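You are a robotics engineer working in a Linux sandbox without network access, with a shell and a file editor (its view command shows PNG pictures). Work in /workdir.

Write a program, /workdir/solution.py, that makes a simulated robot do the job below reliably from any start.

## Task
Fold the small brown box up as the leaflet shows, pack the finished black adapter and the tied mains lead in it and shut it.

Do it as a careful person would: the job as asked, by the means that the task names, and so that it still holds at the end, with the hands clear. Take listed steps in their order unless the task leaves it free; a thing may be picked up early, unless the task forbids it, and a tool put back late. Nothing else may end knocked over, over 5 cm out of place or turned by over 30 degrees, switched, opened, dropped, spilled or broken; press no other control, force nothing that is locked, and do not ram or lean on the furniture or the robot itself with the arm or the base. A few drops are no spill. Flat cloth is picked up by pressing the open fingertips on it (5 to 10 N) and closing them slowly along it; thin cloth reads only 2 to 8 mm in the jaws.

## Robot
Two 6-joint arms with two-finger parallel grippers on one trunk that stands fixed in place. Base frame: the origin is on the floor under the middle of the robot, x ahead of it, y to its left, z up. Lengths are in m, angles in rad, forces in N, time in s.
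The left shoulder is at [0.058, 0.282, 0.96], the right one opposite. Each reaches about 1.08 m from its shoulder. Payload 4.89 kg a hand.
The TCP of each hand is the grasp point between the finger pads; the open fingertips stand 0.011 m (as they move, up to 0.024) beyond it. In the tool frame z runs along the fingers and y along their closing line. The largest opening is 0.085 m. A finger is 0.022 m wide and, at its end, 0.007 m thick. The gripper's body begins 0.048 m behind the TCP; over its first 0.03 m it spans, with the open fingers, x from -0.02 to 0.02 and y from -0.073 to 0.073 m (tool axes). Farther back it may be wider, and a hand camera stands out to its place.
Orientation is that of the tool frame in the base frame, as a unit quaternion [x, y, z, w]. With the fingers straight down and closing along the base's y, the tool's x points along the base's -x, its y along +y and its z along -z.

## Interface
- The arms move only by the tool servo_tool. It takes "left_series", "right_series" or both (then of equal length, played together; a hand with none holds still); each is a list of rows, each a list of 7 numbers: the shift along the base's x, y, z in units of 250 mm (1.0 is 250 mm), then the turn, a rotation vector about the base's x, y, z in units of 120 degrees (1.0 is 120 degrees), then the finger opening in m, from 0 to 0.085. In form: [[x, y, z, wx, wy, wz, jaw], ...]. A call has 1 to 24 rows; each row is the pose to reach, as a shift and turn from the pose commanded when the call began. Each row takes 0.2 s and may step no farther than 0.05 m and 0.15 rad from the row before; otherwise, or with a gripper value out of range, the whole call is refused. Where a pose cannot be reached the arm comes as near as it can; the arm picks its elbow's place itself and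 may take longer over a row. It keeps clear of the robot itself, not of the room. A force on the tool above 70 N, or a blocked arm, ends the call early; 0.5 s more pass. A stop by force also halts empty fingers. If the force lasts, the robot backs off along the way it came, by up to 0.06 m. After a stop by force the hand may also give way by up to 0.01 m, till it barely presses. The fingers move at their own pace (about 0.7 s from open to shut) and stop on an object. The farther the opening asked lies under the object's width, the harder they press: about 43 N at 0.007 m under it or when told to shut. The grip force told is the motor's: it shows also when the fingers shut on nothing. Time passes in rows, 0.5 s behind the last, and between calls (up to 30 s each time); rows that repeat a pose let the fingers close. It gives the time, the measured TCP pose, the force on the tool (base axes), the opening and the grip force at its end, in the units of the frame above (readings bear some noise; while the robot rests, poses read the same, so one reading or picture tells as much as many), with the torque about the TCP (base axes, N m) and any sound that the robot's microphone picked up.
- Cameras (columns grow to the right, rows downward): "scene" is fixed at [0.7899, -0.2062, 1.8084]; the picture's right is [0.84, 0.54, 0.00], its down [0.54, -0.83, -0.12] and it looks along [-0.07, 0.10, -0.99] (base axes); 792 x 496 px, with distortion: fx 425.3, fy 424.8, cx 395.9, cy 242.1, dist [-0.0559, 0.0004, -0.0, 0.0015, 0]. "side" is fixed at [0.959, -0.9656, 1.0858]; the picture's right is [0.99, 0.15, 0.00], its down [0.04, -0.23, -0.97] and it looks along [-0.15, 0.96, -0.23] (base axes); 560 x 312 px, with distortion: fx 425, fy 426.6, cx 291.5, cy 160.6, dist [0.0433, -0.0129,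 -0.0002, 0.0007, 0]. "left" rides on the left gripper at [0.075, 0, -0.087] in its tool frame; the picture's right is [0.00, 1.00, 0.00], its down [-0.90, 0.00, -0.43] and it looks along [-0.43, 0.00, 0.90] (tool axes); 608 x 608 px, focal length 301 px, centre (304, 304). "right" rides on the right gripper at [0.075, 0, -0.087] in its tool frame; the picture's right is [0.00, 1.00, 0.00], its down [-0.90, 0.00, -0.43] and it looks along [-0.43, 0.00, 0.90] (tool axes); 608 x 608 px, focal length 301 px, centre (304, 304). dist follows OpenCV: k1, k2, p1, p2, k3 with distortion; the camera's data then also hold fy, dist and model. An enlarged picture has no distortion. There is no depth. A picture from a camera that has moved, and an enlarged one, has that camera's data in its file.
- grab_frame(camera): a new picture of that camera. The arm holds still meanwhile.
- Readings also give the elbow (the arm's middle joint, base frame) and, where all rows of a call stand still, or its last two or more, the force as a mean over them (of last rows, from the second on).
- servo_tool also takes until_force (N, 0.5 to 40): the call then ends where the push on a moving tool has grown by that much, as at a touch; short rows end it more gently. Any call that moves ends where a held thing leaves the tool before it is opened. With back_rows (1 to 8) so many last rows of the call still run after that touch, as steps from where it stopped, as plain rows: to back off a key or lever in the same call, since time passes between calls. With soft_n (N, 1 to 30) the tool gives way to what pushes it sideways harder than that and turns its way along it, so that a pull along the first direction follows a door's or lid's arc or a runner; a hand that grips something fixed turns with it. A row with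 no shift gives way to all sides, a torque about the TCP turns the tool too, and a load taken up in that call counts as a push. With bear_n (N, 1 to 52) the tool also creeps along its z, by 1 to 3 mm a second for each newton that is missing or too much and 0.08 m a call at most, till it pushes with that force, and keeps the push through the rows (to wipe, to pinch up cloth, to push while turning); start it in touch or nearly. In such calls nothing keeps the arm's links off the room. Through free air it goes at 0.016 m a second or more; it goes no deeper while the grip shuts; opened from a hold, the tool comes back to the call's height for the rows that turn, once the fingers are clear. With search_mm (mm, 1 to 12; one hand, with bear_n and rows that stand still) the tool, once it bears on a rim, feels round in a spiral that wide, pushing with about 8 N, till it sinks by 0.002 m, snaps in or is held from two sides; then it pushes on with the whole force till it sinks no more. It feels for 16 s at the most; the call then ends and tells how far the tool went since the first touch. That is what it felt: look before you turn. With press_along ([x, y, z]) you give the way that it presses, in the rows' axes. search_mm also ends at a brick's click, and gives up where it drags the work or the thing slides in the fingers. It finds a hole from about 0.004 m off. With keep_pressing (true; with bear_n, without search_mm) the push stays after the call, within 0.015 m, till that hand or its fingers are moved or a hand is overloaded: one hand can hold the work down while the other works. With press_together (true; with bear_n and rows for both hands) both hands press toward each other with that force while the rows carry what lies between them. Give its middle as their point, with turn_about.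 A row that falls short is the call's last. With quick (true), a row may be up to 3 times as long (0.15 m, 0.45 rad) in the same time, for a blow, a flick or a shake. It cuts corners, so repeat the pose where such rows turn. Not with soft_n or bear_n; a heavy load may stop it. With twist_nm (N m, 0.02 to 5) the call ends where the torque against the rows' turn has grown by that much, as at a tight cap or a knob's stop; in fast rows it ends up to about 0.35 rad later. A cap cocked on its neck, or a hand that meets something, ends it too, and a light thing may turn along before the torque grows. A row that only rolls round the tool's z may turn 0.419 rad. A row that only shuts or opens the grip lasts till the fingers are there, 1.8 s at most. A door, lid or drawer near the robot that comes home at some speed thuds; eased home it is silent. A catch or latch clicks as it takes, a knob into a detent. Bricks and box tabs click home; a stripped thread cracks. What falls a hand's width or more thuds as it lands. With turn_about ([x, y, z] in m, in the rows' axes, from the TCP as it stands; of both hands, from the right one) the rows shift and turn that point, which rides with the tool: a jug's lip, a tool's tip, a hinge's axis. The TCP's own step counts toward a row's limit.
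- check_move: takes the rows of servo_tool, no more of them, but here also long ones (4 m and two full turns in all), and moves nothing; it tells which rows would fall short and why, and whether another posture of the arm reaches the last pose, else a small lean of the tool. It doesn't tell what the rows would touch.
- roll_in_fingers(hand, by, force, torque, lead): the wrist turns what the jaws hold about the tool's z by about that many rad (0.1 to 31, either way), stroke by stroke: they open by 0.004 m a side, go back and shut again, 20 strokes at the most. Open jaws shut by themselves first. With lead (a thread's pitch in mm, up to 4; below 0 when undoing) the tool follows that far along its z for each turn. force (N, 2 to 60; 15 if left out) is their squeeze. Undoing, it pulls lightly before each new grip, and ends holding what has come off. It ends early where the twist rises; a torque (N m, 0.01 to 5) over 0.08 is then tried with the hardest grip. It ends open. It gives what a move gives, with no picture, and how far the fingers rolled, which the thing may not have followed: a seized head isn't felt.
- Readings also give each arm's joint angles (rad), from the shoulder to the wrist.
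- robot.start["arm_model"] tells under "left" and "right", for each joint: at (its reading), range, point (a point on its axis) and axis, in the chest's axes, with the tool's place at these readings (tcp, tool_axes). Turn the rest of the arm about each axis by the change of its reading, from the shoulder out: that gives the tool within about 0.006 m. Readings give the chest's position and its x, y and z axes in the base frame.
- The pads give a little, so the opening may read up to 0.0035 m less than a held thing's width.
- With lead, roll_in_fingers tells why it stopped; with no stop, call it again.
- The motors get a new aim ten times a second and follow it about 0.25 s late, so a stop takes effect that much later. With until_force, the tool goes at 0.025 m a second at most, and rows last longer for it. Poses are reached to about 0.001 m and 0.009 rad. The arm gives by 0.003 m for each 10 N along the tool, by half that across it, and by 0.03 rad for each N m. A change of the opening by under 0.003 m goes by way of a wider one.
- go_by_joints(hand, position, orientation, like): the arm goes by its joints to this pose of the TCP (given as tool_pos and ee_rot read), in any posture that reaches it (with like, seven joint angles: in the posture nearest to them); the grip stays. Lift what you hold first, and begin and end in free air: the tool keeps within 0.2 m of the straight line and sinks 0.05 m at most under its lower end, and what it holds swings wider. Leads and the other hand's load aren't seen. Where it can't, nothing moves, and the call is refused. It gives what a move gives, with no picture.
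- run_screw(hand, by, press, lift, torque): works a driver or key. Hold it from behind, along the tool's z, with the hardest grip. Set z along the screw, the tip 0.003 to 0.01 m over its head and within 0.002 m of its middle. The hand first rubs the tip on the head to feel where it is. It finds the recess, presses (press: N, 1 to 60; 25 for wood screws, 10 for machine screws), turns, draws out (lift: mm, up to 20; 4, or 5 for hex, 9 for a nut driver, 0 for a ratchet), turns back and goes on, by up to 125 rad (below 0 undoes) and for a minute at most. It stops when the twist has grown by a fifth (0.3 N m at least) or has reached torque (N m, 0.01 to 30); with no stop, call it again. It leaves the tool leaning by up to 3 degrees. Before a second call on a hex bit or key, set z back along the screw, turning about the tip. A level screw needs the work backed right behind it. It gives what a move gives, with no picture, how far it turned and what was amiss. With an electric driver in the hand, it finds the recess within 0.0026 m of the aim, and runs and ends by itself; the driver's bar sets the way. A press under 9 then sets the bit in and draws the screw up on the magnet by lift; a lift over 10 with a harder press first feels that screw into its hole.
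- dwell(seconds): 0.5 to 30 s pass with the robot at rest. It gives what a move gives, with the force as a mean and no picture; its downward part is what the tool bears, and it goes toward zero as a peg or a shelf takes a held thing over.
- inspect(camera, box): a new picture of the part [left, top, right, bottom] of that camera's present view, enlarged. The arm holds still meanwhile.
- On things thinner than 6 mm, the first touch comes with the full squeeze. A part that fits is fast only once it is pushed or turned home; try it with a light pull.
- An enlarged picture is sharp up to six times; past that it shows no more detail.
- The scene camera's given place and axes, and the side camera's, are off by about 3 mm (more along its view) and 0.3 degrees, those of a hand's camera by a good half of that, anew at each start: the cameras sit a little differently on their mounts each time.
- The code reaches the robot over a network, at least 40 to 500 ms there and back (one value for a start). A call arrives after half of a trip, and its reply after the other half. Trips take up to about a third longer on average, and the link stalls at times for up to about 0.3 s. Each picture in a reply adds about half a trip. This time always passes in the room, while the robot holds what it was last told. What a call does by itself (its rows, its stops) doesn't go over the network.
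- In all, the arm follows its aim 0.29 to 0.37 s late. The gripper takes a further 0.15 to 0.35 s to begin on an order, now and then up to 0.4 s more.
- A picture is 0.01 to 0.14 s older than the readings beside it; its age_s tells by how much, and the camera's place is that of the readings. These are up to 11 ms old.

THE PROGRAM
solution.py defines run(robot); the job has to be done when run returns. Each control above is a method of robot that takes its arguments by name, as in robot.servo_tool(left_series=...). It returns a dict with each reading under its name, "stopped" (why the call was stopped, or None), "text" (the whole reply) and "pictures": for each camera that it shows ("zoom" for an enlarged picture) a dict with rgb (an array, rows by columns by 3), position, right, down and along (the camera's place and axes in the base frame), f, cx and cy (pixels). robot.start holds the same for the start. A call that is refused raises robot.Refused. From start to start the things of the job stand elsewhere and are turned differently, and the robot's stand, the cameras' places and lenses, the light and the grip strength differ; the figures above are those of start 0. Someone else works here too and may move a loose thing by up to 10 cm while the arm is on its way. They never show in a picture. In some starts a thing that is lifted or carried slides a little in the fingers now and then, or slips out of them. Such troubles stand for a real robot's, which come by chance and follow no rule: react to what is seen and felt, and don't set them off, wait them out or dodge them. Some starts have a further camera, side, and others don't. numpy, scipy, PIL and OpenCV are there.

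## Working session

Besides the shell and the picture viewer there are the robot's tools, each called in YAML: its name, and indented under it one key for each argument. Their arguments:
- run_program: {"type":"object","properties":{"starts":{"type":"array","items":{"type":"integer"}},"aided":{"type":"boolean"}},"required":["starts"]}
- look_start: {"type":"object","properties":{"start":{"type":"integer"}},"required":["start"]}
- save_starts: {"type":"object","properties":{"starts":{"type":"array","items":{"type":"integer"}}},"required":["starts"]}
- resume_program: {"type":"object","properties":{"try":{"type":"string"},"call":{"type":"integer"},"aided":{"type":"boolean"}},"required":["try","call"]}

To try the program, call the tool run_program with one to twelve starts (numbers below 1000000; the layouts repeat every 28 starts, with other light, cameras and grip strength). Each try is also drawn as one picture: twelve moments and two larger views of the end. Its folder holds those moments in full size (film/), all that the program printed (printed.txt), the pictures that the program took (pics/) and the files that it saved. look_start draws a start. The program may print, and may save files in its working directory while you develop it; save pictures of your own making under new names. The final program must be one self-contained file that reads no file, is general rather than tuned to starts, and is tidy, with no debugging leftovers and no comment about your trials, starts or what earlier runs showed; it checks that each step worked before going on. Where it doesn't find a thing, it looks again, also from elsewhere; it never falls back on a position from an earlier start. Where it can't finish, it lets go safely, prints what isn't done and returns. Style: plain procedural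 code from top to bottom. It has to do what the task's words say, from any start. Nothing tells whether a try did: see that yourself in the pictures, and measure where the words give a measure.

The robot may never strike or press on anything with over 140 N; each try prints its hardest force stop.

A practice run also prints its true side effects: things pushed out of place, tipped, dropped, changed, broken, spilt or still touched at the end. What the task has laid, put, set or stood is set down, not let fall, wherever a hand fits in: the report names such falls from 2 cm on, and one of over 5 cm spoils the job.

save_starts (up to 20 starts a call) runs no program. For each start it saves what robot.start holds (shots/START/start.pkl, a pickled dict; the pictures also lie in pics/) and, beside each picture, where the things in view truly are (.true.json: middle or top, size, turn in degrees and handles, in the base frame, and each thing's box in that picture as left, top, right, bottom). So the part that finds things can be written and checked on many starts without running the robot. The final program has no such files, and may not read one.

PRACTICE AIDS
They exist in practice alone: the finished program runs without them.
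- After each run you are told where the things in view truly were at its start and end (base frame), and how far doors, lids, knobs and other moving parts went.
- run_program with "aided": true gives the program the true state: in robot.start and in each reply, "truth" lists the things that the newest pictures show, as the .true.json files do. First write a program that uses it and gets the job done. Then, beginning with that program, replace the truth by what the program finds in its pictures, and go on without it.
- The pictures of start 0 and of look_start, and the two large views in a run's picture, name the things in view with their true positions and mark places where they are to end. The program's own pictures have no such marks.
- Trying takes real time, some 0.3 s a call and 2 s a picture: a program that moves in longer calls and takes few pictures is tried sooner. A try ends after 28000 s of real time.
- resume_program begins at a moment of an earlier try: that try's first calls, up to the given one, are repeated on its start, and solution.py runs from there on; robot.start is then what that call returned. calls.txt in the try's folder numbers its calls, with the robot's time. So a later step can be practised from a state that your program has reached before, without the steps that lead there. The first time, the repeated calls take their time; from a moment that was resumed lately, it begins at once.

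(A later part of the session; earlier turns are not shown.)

run_program:
  starts: [0,3,8,11,23,1,4,6]
  aided: true

```text
start 0: the program ran to its end; ended at 785 s after 299 calls; force stops 0; side effects: none; picture: runs/035_start0/film.png
truly, at the start (base frame, m): small brown box middle [0.701, -0.053, 0.741], turned -113.0 degrees; finished black adapter middle [1.051, -0.259, 0.764], turned 167.0 degrees; small brown box inside top [0.702, -0.054, 0.742], turned -113.0 degrees; tied mains lead middle [0.632, 0.242, 0.754], turned 117.0 degrees; line lamp switch rocker middle [0.873, 0.307, 1.193], turned to 7.0 degrees (shut -7.0, open 7.0); small brown box left front ear middle [0.664, 0.086, 0.741], turned to -0.0 degrees (shut 90.0, open 0.0); leaflet middle [0.93, 0.113, 0.883], turned -44.0 degrees; small brown box left side middle [0.746, 0.052, 0.741], turned to -0.0 degrees (shut 90.0, open 0.0); small brown box left back ear middle [0.828, 0.016, 0.741], turned to 0.0 degrees (shut 90.0, open 0.0); small brown box right back ear middle [0.739, -0.193, 0.741], turned to 0.0 degrees (shut 90.0, open 0.0); small brown box inner wall middle [0.563, 0.006, 0.741], turned to -0.0 degrees (shut 90.0, open 0.0); small brown box wall top middle [0.59, -0.006, 0.741], turned to -0.0 degrees (shut 90.0, open 0.0); small brown box front wall middle [0.618, -0.018, 0.741], turned to -0.0 degrees (shut 90.0, open 0.0); small brown box right lid wing middle [0.826, -0.219, 0.741], turned to 0.0 degrees (shut 90.0, open 0.0); small brown box right side middle [0.656, -0.158, 0.741], turned to -0.0 degrees (shut 90.0, open 0.0); small brown box right front ear middle [0.575, -0.123, 0.741], turned to -0.0 degrees (shut 90.0, open 0.0)
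truly, at the end (base frame, m): small brown box middle [0.684, 0.021, 0.741], turned -147.0 degrees; finished black adapter middle [0.675, 0.038, 0.765], turned 122.0 degrees; small brown box inside top [0.684, 0.02, 0.742], turned -147.0 degrees; tied mains lead middle [0.706, -0.01, 0.756], turned -147.0 degrees; small brown box wall top middle [0.651, 0.071, 0.797], turned to 87.5 degrees (shut 90.0, open 0.0); small brown box lid middle [0.687, 0.016, 0.799], turned to 89.9 degrees (shut 90.0, open 0.0); small brown box lid flap middle [0.655, 0.066, 0.778], turned to 89.7 degrees (shut 90.0, open 0.0); small brown box front wall middle [0.65, 0.073, 0.769], turned to 89.5 degrees (shut 90.0, open 0.0); small brown box inner wall middle [0.653, 0.069, 0.77], turned to 91.8 degrees (shut 90.0, open 0.0); small brown box left front ear middle [0.698, 0.102, 0.768], turned to 89.6 degrees (shut 90.0, open 0.0); small brown box right front ear middle [0.604, 0.041, 0.768], turned to 89.6 degrees (shut 90.0, open 0.0); line lamp switch rocker middle [0.873, 0.307, 1.193], turned to 7.0 degrees (shut -7.0, open 7.0); small brown box left lid wing middle [0.753, 0.064, 0.779], turned to 91.4 degrees (shut 90.0, open 0.0); small brown box right lid wing middle [0.616, -0.025, 0.779], turned to 92.2 degrees (shut 90.0, open 0.0); small brown box left side middle [0.756, 0.068, 0.769], turned to 90.8 degrees (shut 90.0, open 0.0); small brown box right side middle [0.612, -0.026, 0.769], turned to 91.2 degrees (shut 90.0, open 0.0)
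truly, parts that move: line lamp switch rocker turns from -7 (shut) to 7 (open) degrees: 7 at the start, 7 to 7 on the way, 7 at the end; small brown box left front ear turns from 90 (shut) to 0 (open) degrees: -0 at the start, -53.6 to 150 on the way, 89.6 at the end; small brown box left side turns from 90 (shut) to 0 (open) degrees: -0 at the start, -0 to 156.1 on the way, 90.8 at the end; small brown box left back ear turns from 90 (shut) to 0 (open) degrees: 0 at the start, -53.5 to 150.2 on the way, 89.6 at the end; small brown box right back ear turns from 90 (shut) to 0 (open) degrees: 0 at the start, -64.7 to 150.2 on the way, 89.6 at the end; small brown box inner wall turns from 90 (shut) to 0 (open) degrees: -0 at the start, -0 to 106.7 on the way, 91.8 at the end; small brown box wall top turns from 90 (shut) to 0 (open) degrees: -0 at the start, -0.6 to 102.4 on the way, 87.5 at the end; small brown box front wall turns from 90 (shut) to 0 (open) degrees: -0 at the start, -0.7 to 90.5 on the way, 89.5 at the end

start 3: the program ran to its end; ended at 841 s after 281 calls; force stops 0; side effects: none; picture: runs/035_start3/film.png
truly, at the start (base frame, m): small brown box middle [0.724, -0.144, 0.741], turned 71.0 degrees; finished black adapter middle [0.907, -0.317, 0.764], turned -150.0 degrees; small brown box inside top [0.722, -0.143, 0.742], turned 71.0 degrees; tied mains lead middle [0.433, 0.162, 0.754], turned 87.0 degrees; small brown box left back ear middle [0.603, -0.223, 0.741], turned to 0.0 degrees (shut 90.0, open 0.0); small brown box left lid wing middle [0.52, -0.184, 0.741], turned to 0.0 degrees (shut 90.0, open 0.0); small brown box left side middle [0.687, -0.252, 0.741], turned to -0.0 degrees (shut 90.0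, open 0.0); small brown box right lid wing middle [0.586, 0.011, 0.741], turned to 0.0 degrees (shut 90.0, open 0.0); small brown box back wall middle [0.638, -0.115, 0.741], turned to -0.0 degrees (shut 90.0, open 0.0); small brown box lid middle [0.556, -0.088, 0.741], turned to -0.0 degrees (shut 90.0, open 0.0); small brown box right back ear middle [0.675, -0.008, 0.741], turned to 0.0 degrees (shut 90.0, open 0.0); leaflet middle [0.83, 0.104, 0.883], turned -41.0 degrees; small brown box left front ear middle [0.772, -0.28, 0.741], turned to -0.0 degrees (shut 90.0, open 0.0); small brown box lid flap middle [0.478, -0.061, 0.741], turned to -0.0 degrees (shut 90.0, open 0.0); small brown box front wall middle [0.809, -0.173, 0.741], turned to -0.0 degrees (shut 90.0, open 0.0); small brown box right side middle [0.76, -0.036, 0.741], turned to -0.0 degrees (shut 90.0, open 0.0)
truly, at the end (base frame, m): small brown box middle [0.686, -0.153, 0.741], turned 35.0 degrees; finished black adapter middle [0.694, -0.173, 0.765], turned -58.0 degrees; small brown box inside top [0.685, -0.152, 0.742], turned 35.0 degrees; tied mains lead middle [0.66, -0.123, 0.756], turned 37.0 degrees; small brown box wall top middle [0.721, -0.202, 0.797], turned to 87.4 degrees (shut 90.0, open 0.0); small brown box right front ear middle [0.766, -0.169, 0.768], turned to 89.6 degrees (shut 90.0, open 0.0); small brown box lid flap middle [0.717, -0.197, 0.772], turned to 89.3 degrees (shut 90.0, open 0.0); small brown box lid middle [0.684, -0.149, 0.796], turned to 90.9 degrees (shut 90.0, open 0.0); small brown box front wall middle [0.722, -0.203, 0.769], turned to 89.5 degrees (shut 90.0, open 0.0); small brown box inner wall middle [0.719, -0.199, 0.77], turned to 91.9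 degrees (shut 90.0, open 0.0); small brown box right lid wing middle [0.752, -0.105, 0.775], turned to 93.1 degrees (shut 90.0, open 0.0); small brown box right side middle [0.756, -0.103, 0.769], turned to 91.2 degrees (shut 90.0, open 0.0); small brown box left front ear middle [0.675, -0.234, 0.768], turned to 89.6 degrees (shut 90.0, open 0.0); small brown box left lid wing middle [0.619, -0.199, 0.775], turned to 91.7 degrees (shut 90.0, open 0.0); small brown box right back ear middle [0.697, -0.071, 0.768], turned to 89.8 degrees (shut 90.0, open 0.0); small brown box back wall middle [0.65, -0.102, 0.769], turned to 89.7 degrees (shut 90.0, open 0.0)
truly, parts that move: small brown box left back ear turns from 90 (shut) to 0 (open) degrees: 0 at the start, -70.8 to 149.7 on the way, 89.6 at the end; small brown box left lid wing turns from 90 (shut) to 0 (open) degrees: 0 at the start, 0 to 153.7 on the way, 91.7 at the end; small brown box left side turns from 90 (shut) to 0 (open) degrees: -0 at the start, -0 to 160.9 on the way, 91.3 at the end; small brown box right lid wing turns from 90 (shut) to 0 (open) degrees: 0 at the start, 0 to 156.3 on the way, 93.1 at the end; small brown box back wall turns from 90 (shut) to 0 (open) degrees: -0 at the start, -0.6 to 90.4 on the way, 89.7 at the end; small brown box lid turns from 90 (shut) to 0 (open) degrees: -0 at the start, -0.7 to 90.9 on the way, 90.9 at the end; small brown box right back ear turns from 90 (shut) to 0 (open) degrees: 0 at the start, -71.3 to 150.6 on the way, 89.8 at the end; small brown box left front ear turns from 90 (shut) to 0 (open) degrees: -0 at the start, -70.9 to 150.5 on the way, 89.6 at the end

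start 8: the program ran to its end; ended at 920 s after 355 calls; force stops 1, the hardest at 70 N; side effects: none; picture: runs/035_start8/film.png
truly, at the start (base frame, m): small brown box middle [0.439, -0.484, 0.741], turned 32.0 degrees; finished black adapter middle [0.532, -0.769, 0.764], turned -90.0 degrees; small brown box inside top [0.438, -0.483, 0.742], turned 32.0 degrees; tied mains lead middle [0.372, -0.047, 0.754], turned 168.0 degrees; small brown box right lid wing middle [0.432, -0.276, 0.741], turned to 0.0 degrees (shut 90.0, open 0.0); white adapter cover middle [0.38, -1.012, 0.749], turned 3.0 degrees; small brown box lid flap middle [0.302, -0.264, 0.741], turned to -0.0 degrees (shut 90.0, open 0.0); white adapter cover middle [0.474, -1.018, 0.749], turned -2.0 degrees; small brown box right back ear middle [0.488, -0.348, 0.741], turned to 0.0 degrees (shut 90.0, open 0.0); small brown box lid middle [0.346, -0.334, 0.741], turned to -0.0 degrees (shut 90.0, open 0.0); white adapter cover middle [0.568, -1.01, 0.749], turned 1.0 degrees; line lamp switch rocker middle [0.785, -0.25, 1.193], turned to 7.0 degrees (shut -7.0, open 7.0); small brown box back wall middle [0.391, -0.407, 0.741], turned to -0.0 degrees (shut 90.0, open 0.0); small brown box left front ear middle [0.389, -0.619, 0.741], turned to -0.0 degrees (shut 90.0, open 0.0); white coiled lead middle [0.331, -1.176, 0.745], turned -175.0 degrees; small brown box right side middle [0.536, -0.424, 0.741], turned to -0.0 degrees (shut 90.0, open 0.0)
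truly, at the end (base frame, m): small brown box middle [0.397, -0.356, 0.741], turned -15.0 degrees; finished black adapter middle [0.384, -0.375, 0.765], turned -108.0 degrees; small brown box inside top [0.398, -0.355, 0.742], turned -15.0 degrees; tied mains lead middle [0.41, -0.319, 0.756], turned -15.0 degrees; small brown box lid flap middle [0.451, -0.159, 0.855], turned to 70.9 degrees (shut 90.0, open 0.0); small brown box right lid wing middle [0.516, -0.231, 0.82], turned to 90.5 degrees (shut 90.0, open 0.0); small brown box lid middle [0.439, -0.202, 0.801], turned to 0.2 degrees (shut 90.0, open 0.0); small brown box left lid wing middle [0.358, -0.188, 0.82], turned to 90.6 degrees (shut 90.0, open 0.0); line lamp switch rocker middle [0.785, -0.25, 1.193], turned to 7.0 degrees (shut -7.0, open 7.0); small brown box right back ear middle [0.467, -0.313, 0.768], turned to 89.3 degrees (shut 90.0, open 0.0); small brown box back wall middle [0.42, -0.273, 0.756], turned to 31.4 degrees (shut 90.0, open 0.0); small brown box left back ear middle [0.358, -0.284, 0.769], turned to 89.5 degrees (shut 90.0, open 0.0); small brown box right side middle [0.48, -0.379, 0.769], turned to 90.6 degrees (shut 90.0, open 0.0); small brown box wall top middle [0.382, -0.414, 0.797], turned to 92.0 degrees (shut 90.0, open 0.0); leaflet middle [0.686, -0.44, 0.883], turned -90.0 degrees; small brown box left side middle [0.314, -0.334, 0.769], turned to 90.0 degrees (shut 90.0, open 0.0)
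truly, parts that move: small brown box right lid wing turns from 90 (shut) to 0 (open) degrees: 0 at the start, 0 to 152 on the way, 90.5 at the end; small brown box lid flap turns from 90 (shut) to 0 (open) degrees: -0 at the start, -0 to 123.2 on the way, 70.9 at the end; small brown box right back ear turns from 90 (shut) to 0 (open) degrees: 0 at the start, -69.3 to 150 on the way, 89.3 at the end; small brown box lid turns from 90 (shut) to 0 (open) degrees: -0 at the start, -0.7 to 14.8 on the way, 0.2 at the end; line lamp switch rocker turns from -7 (shut) to 7 (open) degrees: 7 at the start, 7 to 7 on the way, 7 at the end; small brown box back wall turns from 90 (shut) to 0 (open) degrees: -0 at the start, -0.8 to 90.4 on the way, 31.4 at the end; small brown box left front ear turns from 90 (shut) to 0 (open) degrees: -0 at the start, -72.4 to 150 on the way, 89.6 at the end; small brown box right side turns from 90 (shut) to 0 (open) degrees: -0 at the start, -0 to 160.5 on the way, 90.6 at the end

start 11: the program ran to its end; ended at 744 s after 280 calls; force stops 0; side effects: none; picture: runs/035_start11/film.png
truly, at the start (base frame, m): small brown box middle [0.474, -0.402, 0.741], turned 3.0 degrees; finished black adapter middle [0.531, -0.71, 0.764], turned 81.0 degrees; small brown box inside top [0.474, -0.401, 0.742], turned 3.0 degrees; tied mains lead middle [0.556, -0.047, 0.754], turned 12.0 degrees; small brown box lid flap middle [0.462, -0.143, 0.741], turned to -0.0 degrees (shut 90.0, open 0.0); small brown box right lid wing middle [0.569, -0.218, 0.741], turned to 0.0 degrees (shut 90.0, open 0.0); small brown box left side middle [0.36, -0.407, 0.741], turned to -0.0 degrees (shut 90.0, open 0.0); small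 brown box left front ear middle [0.364, -0.496, 0.741], turned to -0.0 degrees (shut 90.0, open 0.0); small brown box front wall middle [0.478, -0.492, 0.741], turned to -0.0 degrees (shut 90.0, open 0.0); small brown box wall top middle [0.479, -0.522, 0.741], turned to -0.0 degrees (shut 90.0, open 0.0); small brown box lid middle [0.466, -0.225, 0.741], turned to -0.0 degrees (shut 90.0, open 0.0); small brown box left back ear middle [0.356, -0.318, 0.741], turned to 0.0 degrees (shut 90.0, open 0.0); small brown box inner wall middle [0.481, -0.552, 0.741], turned to -0.0 degrees (shut 90.0, open 0.0); small brown box back wall middle [0.47, -0.312, 0.741], turned to -0.0 degrees (shut 90.0, open 0.0); small brown box right side middle [0.588, -0.397, 0.741], turned to -0.0 degrees (shut 90.0, open 0.0); small brown box right front ear middle [0.592, -0.486, 0.741], turned to -0.0 degrees (shut 90.0, open 0.0)
truly, at the end (base frame, m): small brown box middle [0.474, -0.344, 0.741], turned -16.0 degrees; finished black adapter middle [0.462, -0.363, 0.765], turned -108.0 degrees; small brown box inside top [0.474, -0.343, 0.742], turned -16.0 degrees; tied mains lead middle [0.482, -0.309, 0.756], turned -17.0 degrees; line lamp switch rocker middle [0.835, -0.2, 1.193], turned to 7.0 degrees (shut -7.0, open 7.0); small brown box back wall middle [0.491, -0.283, 0.769], turned to 88.0 degrees (shut 90.0, open 0.0); small brown box lid middle [0.475, -0.339, 0.797], turned to 91.4 degrees (shut 90.0, open 0.0); small brown box left back ear middle [0.437, -0.271, 0.768], turned to 89.6 degrees (shut 90.0, open 0.0); small brown box right back ear middle [0.544, -0.302, 0.768], turned to 89.6 degrees (shut 90.0, open 0.0); small brown box wall top middle [0.457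, -0.401, 0.797], turned to 91.8 degrees (shut 90.0, open 0.0); small brown box right front ear middle [0.511, -0.417, 0.768], turned to 89.6 degrees (shut 90.0, open 0.0); small brown box left lid wing middle [0.396, -0.319, 0.777], turned to 91.6 degrees (shut 90.0, open 0.0); small brown box right lid wing middle [0.552, -0.365, 0.777], turned to 93.0 degrees (shut 90.0, open 0.0); small brown box lid flap middle [0.458, -0.395, 0.774], turned to 88.4 degrees (shut 90.0, open 0.0); small brown box front wall middle [0.456, -0.404, 0.769], turned to 89.5 degrees (shut 90.0, open 0.0); small brown box left side middle [0.392, -0.32, 0.769], turned to 91.3 degrees (shut 90.0, open 0.0)
truly, parts that move: small brown box lid flap turns from 90 (shut) to 0 (open) degrees: -0 at the start, -0 to 127.1 on the way, 88.4 at the end; small brown box right lid wing turns from 90 (shut) to 0 (open) degrees: 0 at the start, 0 to 156 on the way, 93 at the end; small brown box left side turns from 90 (shut) to 0 (open) degrees: -0 at the start, -0 to 161.9 on the way, 91.3 at the end; small brown box left front ear turns from 90 (shut) to 0 (open) degrees: -0 at the start, -74 to 150.2 on the way, 89.6 at the end; small brown box front wall turns from 90 (shut) to 0 (open) degrees: -0 at the start, -0.1 to 90.5 on the way, 89.5 at the end; small brown box wall top turns from 90 (shut) to 0 (open) degrees: -0 at the start, -0 to 102.5 on the way, 91.8 at the end; small brown box lid turns from 90 (shut) to 0 (open) degrees: -0 at the start, -0.7 to 91.5 on the way, 91.4 at the end; small brown box left back ear turns from 90 (shut) to 0 (open) degrees: 0 at the start, -74 to 149.8 on the way, 89.6 at the end

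start 23: the program ran to its end; ended at 782 s after 283 calls; force stops 0; side effects: none; picture: runs/035_start23/film.png
truly, at the start (base frame, m): small brown box middle [0.734, -0.043, 0.741], turned 60.0 degrees; finished black adapter middle [1.004, -0.217, 0.764], turned -173.0 degrees; small brown box inside top [0.733, -0.042, 0.742], turned 60.0 degrees; tied mains lead middle [0.45, 0.175, 0.754], turned -81.0 degrees; small brown box lid flap middle [0.509, 0.086, 0.741], turned to -0.0 degrees (shut 90.0, open 0.0); small brown box right lid wing middle [0.629, 0.137, 0.741], turned to 0.0 degrees (shut 90.0, open 0.0); small brown box lid middle [0.581, 0.045, 0.741], turned to -0.0 degrees (shut 90.0, open 0.0); small brown box right back ear middle [0.713, 0.1, 0.741], turned to 0.0 degrees (shut 90.0, open 0.0); small brown box back wall middle [0.656, 0.002, 0.741], turned to -0.0 degrees (shut 90.0, open 0.0); small brown box left lid wing middle [0.526, -0.043, 0.741], turned to 0.0 degrees (shut 90.0, open 0.0); small brown box left back ear middle [0.6, -0.097, 0.741], turned to 0.0 degrees (shut 90.0, open 0.0); small brown box left side middle [0.677, -0.142, 0.741], turned to -0.0 degrees (shut 90.0, open 0.0); small brown box left front ear middle [0.754, -0.186, 0.741], turned to -0.0 degrees (shut 90.0, open 0.0); small brown box right side middle [0.791, 0.056, 0.741], turned to -0.0 degrees (shut 90.0, open 0.0); line lamp switch rocker middle [0.838, 0.343, 1.193], turned to 7.0 degrees (shut -7.0, open 7.0); leaflet middle [0.947, 0.123, 0.883], turned -45.0 degrees
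truly, at the end (base frame, m): small brown box middle [0.726, -0.07, 0.741], turned 35.0 degrees; finished black adapter middle [0.732, -0.091, 0.765], turned -57.0 degrees; small brown box inside top [0.725, -0.069, 0.742], turned 35.0 degrees; tied mains lead middle [0.702, -0.037, 0.756], turned 34.0 degrees; small brown box wall top middle [0.761, -0.119, 0.797], turned to 87.3 degrees (shut 90.0, open 0.0); small brown box lid flap middle [0.757, -0.114, 0.774], turned to 88.1 degrees (shut 90.0, open 0.0); small brown box lid middle [0.723, -0.065, 0.797], turned to 91.8 degrees (shut 90.0, open 0.0); small brown box front wall middle [0.762, -0.121, 0.769], turned to 89.5 degrees (shut 90.0, open 0.0); small brown box inner wall middle [0.759, -0.116, 0.77], turned to 92.0 degrees (shut 90.0, open 0.0); small brown box right front ear middle [0.806, -0.086, 0.768], turned to 89.6 degrees (shut 90.0, open 0.0); line lamp switch rocker middle [0.838, 0.343, 1.193], turned to 7.0 degrees (shut -7.0, open 7.0); small brown box left front ear middle [0.715, -0.151, 0.768], turned to 89.6 degrees (shut 90.0, open 0.0); small brown box right lid wing middle [0.792, -0.02, 0.776], turned to 91.0 degrees (shut 90.0, open 0.0); small brown box right side middle [0.796, -0.02, 0.769], turned to 91.3 degrees (shut 90.0, open 0.0); small brown box left lid wing middle [0.658, -0.115, 0.776], turned to 92.8 degrees (shut 90.0, open 0.0); small brown box left side middle [0.656, -0.119, 0.769], turned to 91.3 degrees (shut 90.0, open 0.0)
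truly, parts that move: small brown box lid flap turns from 90 (shut) to 0 (open) degrees: -0 at the start, -0 to 125.2 on the way, 88.1 at the end; small brown box right lid wing turns from 90 (shut) to 0 (open) degrees: 0 at the start, 0 to 153.5 on the way, 91 at the end; small brown box lid turns from 90 (shut) to 0 (open) degrees: -0 at the start, -1.2 to 92.1 on the way, 91.8 at the end; small brown box right back ear turns from 90 (shut) to 0 (open) degrees: 0 at the start, -72.2 to 149.5 on the way, 89.6 at the end; small brown box back wall turns from 90 (shut) to 0 (open) degrees: -0 at the start, -0.4 to 90.4 on the way, 87.8 at the end; small brown box left lid wing turns from 90 (shut) to 0 (open) degrees: 0 at the start, 0 to 155.5 on the way, 92.8 at the end; small brown box left back ear turns from 90 (shut) to 0 (open) degrees: 0 at the start, -71.3 to 149.8 on the way, 89.6 at the end; small brown box left side turns from 90 (shut) to 0 (open) degrees: -0 at the start, -0 to 161 on the way, 91.3 at the end

start 1: the program ran to its end; ended at 817 s after 297 calls; force stops 0; side effects: none; picture: runs/035_start1/film.png
truly, at the start (base frame, m): small brown box middle [0.636, -0.123, 0.741], turned 52.0 degrees; finished black adapter middle [0.957, -0.31, 0.764], turned -23.0 degrees; small brown box inside top [0.635, -0.122, 0.742], turned 52.0 degrees; tied mains lead middle [0.383, 0.116, 0.754], turned 34.0 degrees; small brown box right lid wing middle [0.558, 0.07, 0.741], turned to 0.0 degrees (shut 90.0, open 0.0); small brown box right back ear middle [0.636, 0.021, 0.741], turned to 0.0 degrees (shut 90.0, open 0.0); small brown box lid flap middle [0.432, 0.037, 0.741], turned to -0.0 degrees (shut 90.0, open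 0.0); small brown box lid middle [0.497, -0.014, 0.741], turned to -0.0 degrees (shut 90.0, open 0.0); small brown box back wall middle [0.565, -0.067, 0.741], turned to -0.0 degrees (shut 90.0, open 0.0); line lamp switch rocker middle [0.802, 0.237, 1.193], turned to 7.0 degrees (shut -7.0, open 7.0); small brown box left side middle [0.565, -0.213, 0.741], turned to -0.0 degrees (shut 90.0, open 0.0); small brown box right side middle [0.706, -0.034, 0.741], turned to -0.0 degrees (shut 90.0, open 0.0); small brown box left back ear middle [0.495, -0.157, 0.741], turned to 0.0 degrees (shut 90.0, open 0.0); small brown box left lid wing middle [0.43, -0.093, 0.741], turned to 0.0 degrees (shut 90.0, open 0.0); leaflet middle [0.853, 0.019, 0.883], turned -43.0 degrees; small brown box left front ear middle [0.635, -0.268, 0.741], turned to -0.0 degrees (shut 90.0, open 0.0)
truly, at the end (base frame, m): small brown box middle [0.651, -0.116, 0.741], turned 48.0 degrees; finished black adapter middle [0.666, -0.135, 0.765], turned -43.0 degrees; small brown box inside top [0.65, -0.115, 0.742], turned 48.0 degrees; tied mains lead middle [0.621, -0.091, 0.756], turned 47.0 degrees; line lamp switch rocker middle [0.802, 0.237, 1.193], turned to 7.0 degrees (shut -7.0, open 7.0); small brown box right back ear middle [0.645, -0.034, 0.768], turned to 89.6 degrees (shut 90.0, open 0.0); small brown box back wall middle [0.605, -0.074, 0.769], turned to 89.3 degrees (shut 90.0, open 0.0); small brown box lid middle [0.648, -0.113, 0.796], turned to 92.0 degrees (shut 90.0, open 0.0); small brown box wall top middle [0.696, -0.156, 0.797], turned to 87.2 degrees (shut 90.0, open 0.0); small brown box left back ear middle [0.569, -0.117, 0.768], turned to 89.6 degrees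 (shut 90.0, open 0.0); small brown box right lid wing middle [0.705, -0.055, 0.775], turned to 92.4 degrees (shut 90.0, open 0.0); small brown box right side middle [0.709, -0.053, 0.769], turned to 91.2 degrees (shut 90.0, open 0.0); small brown box front wall middle [0.697, -0.158, 0.769], turned to 89.5 degrees (shut 90.0, open 0.0); small brown box inner wall middle [0.693, -0.154, 0.77], turned to 92.1 degrees (shut 90.0, open 0.0); small brown box lid flap middle [0.691, -0.152, 0.77], turned to 88.2 degrees (shut 90.0, open 0.0); small brown box right front ear middle [0.733, -0.115, 0.768], turned to 89.6 degrees (shut 90.0, open 0.0)
truly, parts that move: small brown box right lid wing turns from 90 (shut) to 0 (open) degrees: 0 at the start, 0 to 155 on the way, 92.4 at the end; small brown box right back ear turns from 90 (shut) to 0 (open) degrees: 0 at the start, -66.5 to 149.7 on the way, 89.6 at the end; small brown box lid flap turns from 90 (shut) to 0 (open) degrees: -0 at the start, -0 to 126.4 on the way, 88.2 at the end; small brown box lid turns from 90 (shut) to 0 (open) degrees: -0 at the start, -0.7 to 92 on the way, 92 at the end; small brown box back wall turns from 90 (shut) to 0 (open) degrees: -0 at the start, -0.4 to 90.4 on the way, 89.3 at the end; line lamp switch rocker turns from -7 (shut) to 7 (open) degrees: 7 at the start, 7 to 7 on the way, 7 at the end; small brown box left side turns from 90 (shut) to 0 (open) degrees: -0 at the start, -0 to 161.3 on the way, 91.3 at the end; small brown box right side turns from 90 (shut) to 0 (open) degrees: -0 at the start, -0 to 159.7 on the way, 91.2 at the end

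start 4: the program ran to its end; ended at 732 s after 277 calls; force stops 0; side effects: none; picture: runs/035_start4/film.png
truly, at the start (base frame, m): small brown box middle [0.626, -0.001, 0.741], turned 60.0 degrees; finished black adapter middle [0.836, -0.162, 0.764], turned -175.0 degrees; small brown box inside top [0.625, 0.0, 0.742], turned 60.0 degrees; tied mains lead middle [0.535, 0.414, 0.754], turned -81.0 degrees; small brown box left front ear middle [0.646, -0.144, 0.741], turned to -0.0 degrees (shut 90.0, open 0.0); leaflet middle [0.827, 0.24, 0.883], turned -44.0 degrees; small brown box left side middle [0.569, -0.1, 0.741], turned to -0.0 degrees (shut 90.0, open 0.0); small brown box right back ear middle [0.605, 0.142, 0.741], turned to 0.0 degrees (shut 90.0, open 0.0); small brown box front wall middle [0.704, -0.046, 0.741], turned to -0.0 degrees (shut 90.0, open 0.0); small brown box wall top middle [0.73, -0.061, 0.741], turned to -0.0 degrees (shut 90.0, open 0.0); small brown box inner wall middle [0.756, -0.076, 0.741], turned to -0.0 degrees (shut 90.0, open 0.0); small brown box right lid wing middle [0.521, 0.179, 0.741], turned to 0.0 degrees (shut 90.0, open 0.0); small brown box right side middle [0.683, 0.098, 0.741], turned to -0.0 degrees (shut 90.0, open 0.0); small brown box left back ear middle [0.492, -0.055, 0.741], turned to 0.0 degrees (shut 90.0, open 0.0); small brown box back wall middle [0.548, 0.044, 0.741], turned to -0.0 degrees (shut 90.0, open 0.0); small brown box lid middle [0.473, 0.087, 0.741], turned to -0.0 degrees (shut 90.0, open 0.0)
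truly, at the end (base frame, m): small brown box middle [0.677, -0.011, 0.741], turned 34.0 degrees; finished black adapter middle [0.686, -0.032, 0.765], turned -56.0 degrees; small brown box inside top [0.676, -0.01, 0.742], turned 34.0 degrees; tied mains lead middle [0.652, 0.02, 0.756], turned 34.0 degrees; small brown box wall top middle [0.711, -0.061, 0.797], turned to 87.6 degrees (shut 90.0, open 0.0); small brown box lid middle [0.674, -0.007, 0.798], turned to 91.4 degrees (shut 90.0, open 0.0); small brown box lid flap middle [0.708, -0.056, 0.775], turned to 88.4 degrees (shut 90.0, open 0.0); small brown box right front ear middle [0.757, -0.029, 0.768], turned to 89.6 degrees (shut 90.0, open 0.0); small brown box front wall middle [0.712, -0.063, 0.769], turned to 89.5 degrees (shut 90.0, open 0.0); small brown box inner wall middle [0.709, -0.058, 0.769], turned to 91.7 degrees (shut 90.0, open 0.0); small brown box right lid wing middle [0.743, 0.036, 0.777], turned to 93.4 degrees (shut 90.0, open 0.0); small brown box right side middle [0.748, 0.037, 0.769], turned to 91.2 degrees (shut 90.0, open 0.0); small brown box left front ear middle [0.665, -0.092, 0.768], turned to 89.6 degrees (shut 90.0, open 0.0); small brown box left lid wing middle [0.608, -0.056, 0.777], turned to 91.8 degrees (shut 90.0, open 0.0); small brown box right back ear middle [0.69, 0.07, 0.768], turned to 89.6 degrees (shut 90.0, open 0.0); small brown box left side middle [0.606, -0.06, 0.769], turned to 90.7 degrees (shut 90.0, open 0.0)
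truly, parts that move: small brown box left front ear turns from 90 (shut) to 0 (open) degrees: -0 at the start, -71.5 to 150.5 on the way, 89.6 at the end; small brown box left side turns from 90 (shut) to 0 (open) degrees: -0 at the start, -0 to 160.9 on the way, 90.7 at the end; small brown box right back ear turns from 90 (shut) to 0 (open) degrees: 0 at the start, -71 to 149.9 on the way, 89.6 at the end; small brown box front wall turns from 90 (shut) to 0 (open) degrees: -0 at the start, -0.1 to 90.5 on the way, 89.5 at the end; small brown box wall top turns from 90 (shut) to 0 (open) degrees: -0 at the start, -0 to 99.8 on the way, 87.6 at the end; small brown box inner wall turns from 90 (shut) to 0 (open) degrees: -0 at the start, -0 to 106.7 on the way, 91.7 at the end; small brown box right lid wing turns from 90 (shut) to 0 (open) degrees: 0 at the start, 0 to 156.6 on the way, 93.4 at the end; small brown box right side turns from 90 (shut) to 0 (open) degrees: -0 at the start, -0 to 161 on the way, 91.2 at the end

start 6: the program ran to its end; ended at 918 s after 306 calls; force stops 3, the hardest at 89 N; side effects: none; picture: runs/035_start6/film.png
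truly, at the start (base frame, m): small brown box middle [0.395, -0.409, 0.741], turned 1.0 degrees; finished black adapter middle [0.521, -0.691, 0.764], turned -16.0 degrees; small brown box inside top [0.395, -0.407, 0.742], turned 1.0 degrees; tied mains lead middle [0.375, -0.027, 0.754], turned 176.0 degrees; line lamp switch rocker middle [0.785, -0.2, 1.193], turned to 7.0 degrees (shut -7.0, open 7.0); white adapter cover middle [0.38, -0.962, 0.749], turned 3.0 degrees; white adapter cover middle [0.474, -0.968, 0.749], turned -2.0 degrees; small brown box inner wall middle [0.398, -0.559, 0.741], turned to -0.0 degrees (shut 90.0, open 0.0); small brown box wall top middle [0.397, -0.529, 0.741], turned to -0.0 degrees (shut 90.0, open 0.0); small brown box left front ear middle [0.283, -0.5, 0.741], turned to -0.0 degrees (shut 90.0, open 0.0); small brown box lid flap middle [0.389, -0.15, 0.741], turned to -0.0 degrees (shut 90.0, open 0.0); small brown box right lid wing middle [0.494, -0.227, 0.741], turned to 0.0 degrees (shut 90.0, open 0.0); small brown box front wall middle [0.396, -0.499, 0.741], turned to -0.0 degrees (shut 90.0, open 0.0); white adapter cover middle [0.568, -0.96, 0.749], turned 1.0 degrees; leaflet middle [0.709, -0.32, 0.883], turned -91.0 degrees; small brown box lid middle [0.391, -0.232, 0.741], turned to -0.0 degrees (shut 90.0, open 0.0)
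truly, at the end (base frame, m): small brown box middle [0.449, -0.267, 0.741], turned -6.0 degrees; finished black adapter middle [0.44, -0.286, 0.765], turned -100.0 degrees; small brown box inside top [0.449, -0.265, 0.742], turned -6.0 degrees; tied mains lead middle [0.456, -0.23, 0.756], turned -6.0 degrees; small brown box lid flap middle [0.454, -0.213, 0.91], turned to 50.2 degrees (shut 90.0, open 0.0); small brown box lid middle [0.457, -0.181, 0.842], turned to 50.8 degrees (shut 90.0, open 0.0); small brown box right lid wing middle [0.536, -0.21, 0.841], turned to 93.4 degrees (shut 90.0, open 0.0); small brown box left lid wing middle [0.374, -0.193, 0.841], turned to 92.5 degrees (shut 90.0, open 0.0); small brown box right back ear middle [0.51, -0.213, 0.768], turned to 89.8 degrees (shut 90.0, open 0.0); small brown box back wall middle [0.457, -0.187, 0.763], turned to 50.3 degrees (shut 90.0, open 0.0); small brown box left back ear middle [0.399, -0.201, 0.768], turned to 89.3 degrees (shut 90.0, open 0.0); small brown box wall top middle [0.443, -0.326, 0.797], turned to 91.9 degrees (shut 90.0, open 0.0); line lamp switch rocker middle [0.785, -0.2, 1.193], turned to 7.0 degrees (shut -7.0, open 7.0); small brown box right side middle [0.534, -0.275, 0.769], turned to 91.4 degrees (shut 90.0, open 0.0); small brown box left side middle [0.364, -0.258, 0.769], turned to 91.4 degrees (shut 90.0, open 0.0); small brown box inner wall middle [0.443, -0.324, 0.769], turned to 87.3 degrees (shut 90.0, open 0.0)
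truly, parts that move: line lamp switch rocker turns from -7 (shut) to 7 (open) degrees: 7 at the start, 7 to 7 on the way, 7 at the end; small brown box inner wall turns from 90 (shut) to 0 (open) degrees: -0 at the start, -0 to 104.9 on the way, 87.3 at the end; small brown box wall top turns from 90 (shut) to 0 (open) degrees: -0 at the start, -0 to 102.3 on the way, 91.9 at the end; small brown box left front ear turns from 90 (shut) to 0 (open) degrees: -0 at the start, -61.4 to 150.2 on the way, 89.6 at the end; small brown box lid flap turns from 90 (shut) to 0 (open) degrees: -0 at the start, -0 to 126 on the way, 50.2 at the end; small brown box right lid wing turns from 90 (shut) to 0 (open) degrees: 0 at the start, 0 to 156.9 on the way, 93.4 at the end; small brown box front wall turns from 90 (shut) to 0 (open) degrees: -0 at the start, -0.1 to 90.5 on the way, 89.5 at the end; small brown box lid turns from 90 (shut) to 0 (open) degrees: -0 at the start, -1 to 87.2 on the way, 50.8 at the end
```

```bash
cd /workdir && ./sm.sh 035 200
```

```text
21:10:43
== 035_start0
.. RS94; LS92; LS91; RS91; LS92; RS92; Cl+[-2 -1 -3] T lead [-293 -182 -68]. B slid to [160 120 156]. FW48 IW=12(1); <click, click> FW90 WT=88(101); WT=88(101); WT=88(101); WT=88(102); B slid to [185 60 168] WT=88(99) e1.8 WT=88(99); e1.4 WT=88(99); WT=88(99); WT=88(99) Ca+[-1 1 -4] T adapter [10 4 -0] Ca+[-2 0 -2] WT=88(99); Cl+[-1 -0 0] T lead [7 37 0] Cl+[-1 1 3] WT=88(99); e1.3 WT=88(99);
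P The box is folded, packed and shut.
== 035_start1
.. RS95; LS96; LS92; RS92; LS91; RS91; FW48; B slid to [160 90 -0]. <click, click> FW90; Cl+[-2 0 -1] Cl+[-1 1 2] T lead [75 360 178]. BW32; e1.4 BW2; LW92; e1.3 RW92; FL74; BW28;. Ca+[-1 0 -2] T adapter [10 4 -0] Ca+[-2 0 -1].; Cl+[0 0 1] T lead [7 37 -0] Cl+[-1 -1 1] e1.3; BW89 LID=92(84);
P The box is folded, packed and shut.
== 035_start11
.. RS96; Cl+[-1 -0 -0] T lead [205 363 -3]. B slid to [185 90 -12]. LS96; LS91; RS91; LS92; RS92; FW49; <click, click> FW90; e1.3 BW35; BW2; e1.5 LW92; RW93; FL74; BW28; Ca+[-0 -3 3] T adapter [10 4 0] Ca+[-2 -1 -1].; Cl+[0 -1 -0] T lead [7 37 0] Cl+[-1 -0 2].; BW88;
P The box is folded, packed and shut.
== 035_start23
.. Cl+[1 2 0] LS96; B slid to [160 30 -12]. RS96; LS92; RS92; LS91; RS92; FW48; <click, click> FW90; BW32; BW2; LW93; e1.4 RW91; e1.3 FL74; BW27; e2.0 Ca+[-1 -1 -2] T adapter [10 4 -0] Ca+[-1 -1 -3] e2.0; Cl+[0 2 0] T lead [7 37 0] Cl+[-1 -1 2].; e1.5 BW88;
P The box is folded, packed and shut.
== 035_start3
.. Ca+[-1 1 -3] T adapter [-152 -255 -116]. LS96; RS96; LS92; RS92; LS92; RS91; B slid to [170 -0 -12]. FW49; <click, click> e1.3 FW90; BW33; e1.6 BW1; LW92; e1.8 RW93; FL71; e1.5 BW29; Ca+[-1 -1 -3] T adapter [10 4 0] Ca+[-1 -1 -1] e1.5; Cl+[0 -2 0] T lead [7 37 -0] Cl+[-1 -1 2] e1.4; BW90;
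P The box is folded, packed and shut.
== 035_start4
.. Cl+[0 1 0] RS96; Ca+[-1 -0 -2]
P Trouble as I tried to fold up the left side: the fingers met something on their way down to the adapter
 LS0 LF=-0(-11) Ca+[-1 2 -3] B slid to [170 0 -12] LF=0(-10) LS96; LS91; RS91; LS91; RS92; FW49; <click, click> FW90; BW32; e1.3 BW1; LW92; e1.3 RW94; FL76; BW28; Ca+[-1 -2 3] T adapter [9 4 -0] Ca+[0 -1 0] e1.8; Cl+[-0 1 0] T lead [7 37 0] Cl+[0 -0 2] e1.7; e2.1 BW88;
P The box is folded, packed and shut.
== 035_start6
 a0.82. RS96; Cl+[-0 1 1] T lead [222 426 180]. B slid to [200 180 -0]. LS94; LS91; RS91; LS92; RS92; FW49; <click, click> FW90; BW33; BW2; LW92; RW94; FL74; BW29; Ca+[-1 -2 1] T adapter [9 4 0] Ca+[-2 -0 -1].; Cl+[-0 0 -1] T lead [7 37 -0] Cl+[-2 -1 1].; BW50
   ! 285 865 f>shut_lid  l [ 2.4 34.1 138.2] F[-2.6 5.9 6.4] j0.0 LF=91 BW=63 LID=55 stopped in row 16 (left hand): the force on the tool passed its limit at 89 N (the readings are from after the stop
P Trouble as I tried to shut the lid: stopped in row 16 (left hand): the force on the tool passed its limit at 89 N (the readings are from after the stop); the commanded pose is now the measured one
 BW50
   ! 293 886 f>shut_lid  l [ 2.2 34.4 138.1] F[-1.8 4.6 7.2] j0.1 BW=61 LID=56 stopped in row 16 (left hand): the force on the tool passed its limit at 86 N (the readings are from after the stop); the
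P Trouble as I tried to shut the lid: stopped in row 16 (left hand): the force on the tool passed its limit at 86 N (the readings are from after the stop); the commanded pose is now the measured one
 BW50
   ! 301 908 f>shut_lid  l [ 0.6 31. 140.3] F[-2.8 4.4 5.7] j0.1 LF=91 BW=62 LID=55 stopped in row 17 (left hand): the force on the tool passed its limit at 85 N (the readings are from after the stop)
P Trouble as I tried to shut the lid: stopped in row 17 (left hand): the force on the tool passed its limit at 85 N (the readings are from after the stop); the commanded pose is now the measured one
 BW50
P Stopped: could not shut the lid. Not done: shut the lid.
== 035_start8
.. Cl+[0 -1 0] RS95; LS96; LS92; RS92; B slid to [160 90 -12]. LS90; RS91;
   ! 120 325 f>raise_front_wall  r [ 1.4 -77.1 48. ] F[-0.3 -0.8 0. ] j0.0 FW=80 WT=1 IW=11 BW=2 stopped in row 9 (right hand): the force on the tool passed its limit at 70 N (the readings are from af
P Trouble as I tried to raise the front wall: stopped in row 9 (right hand): the force on the tool passed its limit at 70 N (the readings are from after the stop); the commanded pose is now the measur
 FW38 Cl+[-0 -0 0] T lead [-137 309 -168]. FW49; <click, click> FW90; BW33; BW3; LW91; RW4 RW91; FL72; BW31; Ca+[-1 -2 0] T adapter [9 4 -0] Ca+[-1 -1 -0].; Cl+[0 -0 -0] T lead [7 37 -0] Cl+[ 6 -4 -174]. Cl+[-0 -2 6] Cl+[ 7 -4 -174] Cl+[-1 -3 6] Cl+[ 6 -3 -174]
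P Trouble as I tried to pack the lead: the lead keeps changing its place
 e1.3 Cl+[-1 -2 3] Cl+[ 7 -7 -168] Cl+[-0 -2 6] Cl+[ 7 -3 -174]
P Trouble as I tried to pack the lead: the lead keeps changing its place
. Cl+[-1 -3 6] Cl+[ 7 -5 -174] Cl+[-1 -3 6] Cl+[ 6 -4 -174]
P Trouble as I tried to pack the lead: the lead keeps changing its place
.
P Stopped: could not pack the lead. Not done: pack the lead, shut the lid.
```

```bash
cd /workdir && for s in 6 0 1 4; do echo == $s; grep -A14 'D .* pack the lead' runs/035_start$s/log.txt | grep shut_lid | cut -c6-190| sed 's/f>shut_lid//'; done; echo; grep -B12 -A4 '! 120' runs/035_start8/log.txt | cut -c6-170
```

```text
== 6
272 827 shut_lid>travel  l [ -0.4 303.4 164.1] F[ 0. -0.3 0.5] j0.2 r [ 1.2 -89.9 85.7] F[1.1 0.2 0.7] j0.0  
273 830   l [ 0.8 224.2 34.1] F[-0.2 0.3 1.2] j0.2 r [ 0.1 -73. 38.4] F[ 1. -0. -0.4] j0.0  
274 834   l [ 1. 4. 85.4] F[0.8 1. 0.3] j0.2 BW=90 LID=66 
275 836   r [ 0.2 -60.4 73. ] F[ 0.5 -6.8 0.4] j0.0 FW=90 BW=86 LID=71 FL=88 
276 839   l [ 0.6 0.6 86.2] F[-1.7 2.8 15.2] j0.2 r [ -0.6 -120.2 83.3] F[-0.2 -0.3 -0.4] j0.0 FW=90 BW=90 LID=67 FL=91 
277 841   l [-0.2 -2.5 66.2] F[1.1 3.9 8.8] j0.2 LID=87 FL=33 
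278 845   FL=26 
279 846   l [ -0.1 -3.8 110.1] F[ 0.3 -0.1 0.3] j0.2 BW=84 LID=60 FL=50 
283 858 shut_lid>travel  l [ -0.6 303.6 57.4] F[-0.7 -0.4 -0.3] j0.0 r [ 1.4 -89.4 86.2] F[0.3 0.2 0.6] j0.2  
284 861   l [ -0.1 221.6 32.8] F[0.1 0.4 0.2] j0.0 r [ -0.7 -72.1 38.7] F[ 0.5 -0.1 -0.9] j0.2  
== 0
289 763 shut_lid>travel  l [ -0.7 -85.2 88.3] F[-0.2 0.2 -0.9] j0.1 r [ 0.5 303.3 164. ] F[ 0.9 -0.6 -0.3] j0.0  
290 766   l [ -0.3 -71.7 37.7] F[ 0.3 -1.3 -0.1] j0.1 r [ 1.7 223. 33.7] F[-0.4 -0.7 -0.5] j0.0  
291 770   r [-0.6 4.9 86.5] F[-0.2 0.4 1.1] j0.0 BW=90 LID=64 
292 772   l [ 2.2 -58.7 71.3] F[ 0.1 -1.3 -0.1] j0.1 BW=89 LID=66 FL=104 
293 774   l [ 0.6 -119.9 82.3] F[ 0.3 -0.3 -0.7] j0.1 r [-1.1 0.2 76.9] F[0.7 0.9 0.5] j0.0 LID=76 FL=100 
294 776   r [-0.3 -4. 63.2] F[ 0.9 -0.5 1.5] j0.0 BW=90 LID=90 FL=90 
295 779    
296 780   r [ 2.1 -0.7 114.1] F[ 0.1 0.1 -0.3] j0.0 BW=88 
== 1
287 796 shut_lid>travel  l [ -0.2 303.9 158.5] F[ 0.4 0.3 -0.5] j0.2 r [ -0.1 -88.8 87.3] F[ 0.1 0.9 -0.3] j0.0  
288 798   l [ -0.3 221.3 33.2] F[ 0.3 -0. -0.3] j0.2 r [ -0.3 -72.9 38.8] F[ 0.1 -0.3 -0.1] j0.0  
289 802   l [ 0. 4.6 86.7] F[-0.2 1. 1.7] j0.2 BW=90 LID=65 
290 804   r [ 0.6 -58. 71.9] F[ 0.5 -1.2 1. ] j0.0 FL=104 
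291 806   l [-0.5 -0.1 77.6] F[ 0.2 0.1 -0.2] j0.2 r [ -1. -118.5 83.7] F[-1.1 0.3 0. ] j0.0 LID=75 FL=100 
292 808   l [-0. -3.6 61.5] F[-1.2 0.4 0.8] j0.2 LID=92 FL=88 
293 812    
294 813   l [ -0.7 -3.7 110.5] F[0.9 0.1 0.4] j0.2 BW=89 
== 4
267 711 shut_lid>travel  l [ -0. 303.2 158.1] F[-0.1 0.2 0.5] j0.0 r [ 0.5 -89.3 86.7] F[ 1. 0.8 -0.1] j0.0  
268 713   l [ 0.7 222.6 32.8] F[-0.8 -0.2 0. ] j0.0 r [ -0.3 -72.9 38.4] F[0.6 0.1 0.2] j0.0  
269 717   l [-0. 4.3 87.6] F[0.6 0.5 0.8] j0.0 BW=90 LID=64 
270 719   r [ 0.5 -58.6 71.7] F[-0. -0.6 -0.4] j0.0 FL=106 
271 721   l [ 0.2 0.6 77.2] F[0.9 0.5 2.3] j0.0 r [ -0.1 -118.5 84.7] F[-0.2 0.4 0. ] j0.0 LID=76 FL=99 
272 723   l [-0.6 -4.2 62.1] F[0. 0. 1.4] j0.0 LID=92 FL=89 
273 726    
274 727   l [ -0. -4.1 112.1] F[-0.1 0.8 -0.3] j0.0 BW=88 

98 [-0.6 0.3 0. ] RS=91(91) RB=89(90)
 turn in the right back ear
110 303 take_places>travel  l [ 0.5 45.3 87.2] F[-0.7 -0. -0.4] j0.1 r [ 1. -199.1 32.3] F[-0.4 -0.2 0. ] j0.0  
111 308 take_places>lower_until_touch TOUCH l [ 1.3 45.7 4.5] F[0.1 0.1 1.5] j0.1  
112 310 raise_front_wall>take_places  l [ 1.3 45.7 3.6] F[-0.8 -0.5 12.1] j0.1  
113 311 raise_front_wall>scoop  r [ 1.4 -197.6 7.3] F[ 0.1 -0.2 -0.2] j0.0  
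114 313 raise_front_wall>scoop  r [ 0. -188.8 -0.1] F[-0.2 -4.9 5.3] j0.0  
115 314 raise_front_wall>scoop  r [ -0. -188.6 -0.1] F[ 2. -6.9 5.6] j0.0  
116 315 raise_front_wall>scoop  r [ 0. -188.5 -0.1] F[ 0.1 -8.6 5.5] j0.0  
117 317 raise_front_wall>scoop  r [ -0.4 -172.3 34.9] F[-3. -7.3 4.3] j0.0 WT=14 IW=30 
118 319 raise_front_wall>scoop  r [ -1.7 -192.8 -0.4] F[ 1.4 -0. 1.2] j0.0 WT=0 IW=10 
119 322 raise_front_wall>scoop  r [ -0.9 -157.6 28.1] F[ 0.1 -0.8 -0.1] j0.0 FW=13 WT=10 IW=22 
120 325 f>raise_front_wall  r [ 1.4 -77.1 48. ] F[-0.3 -0.8 0. ] j0.0 FW=80 WT=1 IW=11 BW=2 stopped in row 9 (right hand): the force on the tool passed its limit at 
uble as I tried to raise the front wall: stopped in row 9 (right hand): the force on the tool passed its limit at 70 N (the readings are from after the stop); the co
121 326 f>let_go  l [ 1.5 91.7 57.1] F[0. 0.3 0.2] j0.1 FW=47 LID=2 
122 328 f>let_go  r [ 1.4 -122.2 102.1] F[-0.6 -0.9 -0.3] j0.0 FW=38 BW=0 LID=-0 
123 332 look_from>travel  l [ 35.6 190.6 335.4] F[-0.8 -0.9 -0.1] j85.0 r [ 127.4 -240. 329.2] F[ 1. 0. -0.1] j85.0  
```

```bash
cd /workdir && awk '$2>=44 && $2<=110' runs/035_start8/log.txt | grep -E 'LF|RF|LS|RS' | cut -c6-150; grep -A3 -E '^   . 14[3-9]' runs/035_start8/log.txt | cut -c6-150 | head -14; for s in 0 1 3 4 6 11 23; do grep 'f>raise_front_wall' runs/035_start$s/log.txt | head -1| cut -c6-150; done
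```

```text
44 103 f>fold_up  LS=161 LF=-72 LB=-72 
45 106 f>fold_up  r [-122.1 -11.9 90.2] F[1.2 0.1 0.6] j0.0 LS=96 LF=-41 LB=-41 
53 128 f>turn_ear  r [-87.5 -96.8 31.6] F[-0.9 -0.4 0.6] j1.9 LS=87 LF=0 
54 134 f>turn_ear  r [-68.9 -27.7 32.6] F[-2.7 -2.8 1.1] j1.9 LF=150 
56 147 f>turn_ear  r [-47.9 -56. 30.4] F[-4.7 2.5 4.6] j1.9 LS=92 LF=96 
57 149 f>turn_ear  r [-46.9 -55.3 28.9] F[0. 0. 0.8] j24.0 LF=89 
66 172 f>turn_ear  r [ 87.9 -99.2 31.3] F[-1.2 -0.3 0.2] j1.9 RS=86 RF=-0 
67 177 f>turn_ear  r [ 68.6 -25.4 32.4] F[-1. 4.5 2.5] j1.9 RF=150 
69 191 f>turn_ear  r [ 46.7 -55.8 30.3] F[-3. 2.1 0.5] j1.9 RS=92 RF=96 
70 192 f>turn_ear  r [ 48. -56.2 30.8] F[0.1 0.3 0.1] j23.8 RF=90 
88 231 f>turn_ear  r [-87.5 97.4 29.7] F[-0.2 -1.3 0.5] j1.8 LS=87 LB=-0 
91 250 f>turn_ear  r [-47.9 55.1 29.9] F[ 4.7 -1. 0.3] j1.8 LS=90 LB=96 
101 273 f>turn_ear  r [87.7 98.9 30.7] F[-0. 0.2 -0.9] j2.0 RS=87 RB=0 
104 292 f>turn_ear  r [46.8 55.3 29.5] F[-2.3 0. -1.1] j2.0 RS=91 RB=96 
143 371 raise_front_wall>scoop  r [ 2.1 -184.6 -0.1] F[ 0.2 -2. 3.1] j0.4  
144 372 raise_front_wall>scoop  r [ 1.9 -183.1 -0.2] F[ 0.1 -1.6 2.8] j0.4  
145 373 raise_front_wall>scoop  r [ 1.8 -180.2 -0.1] F[ 0. 0.4 -0.1] j0.4  
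146 374 raise_front_wall>scoop  r [ 0.6 -178.2 0.2] F[ 0.1 -0.5 0.2] j0.4  
147 376 raise_front_wall>scoop  r [ 2.4 -164.9 29.9] F[ 0.1 -0.1 -0.2] j0.4  
148 378 raise_front_wall>scoop  r [ 1.7 -192.6 -0.5] F[ 0. -0.7 0.7] j0.4  
149 381 raise_front_wall>scoop  r [ 2.9 -155.2 28.1] F[-0.4 0.2 0.4] j0.4  
150 384 f>raise_front_wall  r [ 2.9 -70.9 38.4] F[-0.3 -1.6 0.7] j0.4 FW=90 WT=-0 
151 390 f>raise_front_wall   
152 391 f>raise_front_wall  r [ 2.6 -193.9 37. ] F[-0. 0.2 0. ] j0.4 FW=49 
133 352 f>raise_front_wall  l [ -0.4 -70.8 41.3] F[-0.3 -0.7 0.7] j0.0 FW=89 WT=-1 IW=12 
111 314 f>raise_front_wall  r [ 1. -72. 38.5] F[ 0.7 -1.2 0.9] j0.0 FW=89 WT=0 IW=12 
128 380 f>raise_front_wall  r [ -1.6 -72.1 36.9] F[ 0.7 -1.7 -1.1] j0.0 FW=89 WT=-1 IW=11 
130 343 f>raise_front_wall  r [ -0.8 -70.5 39.1] F[-0. -5.6 2.8] j0.1 LF=91 RF=91 FW=90 WT=2 IW=12 
131 399 f>raise_front_wall  r [ 0.7 -70.5 39.8] F[ 0. -1. 0.6] j0.0 FW=90 WT=1 IW=12 
131 348 f>raise_front_wall  r [ -1.2 -71.6 39. ] F[-0.2 -1.8 0.5] j0.1 RF=90 FW=90 WT=4 IW=10 
120 335 f>raise_front_wall  r [ 0.9 -72.5 38. ] F[-0.1 -1.2 1.4] j0.0 FW=89 WT=1 IW=11 
```

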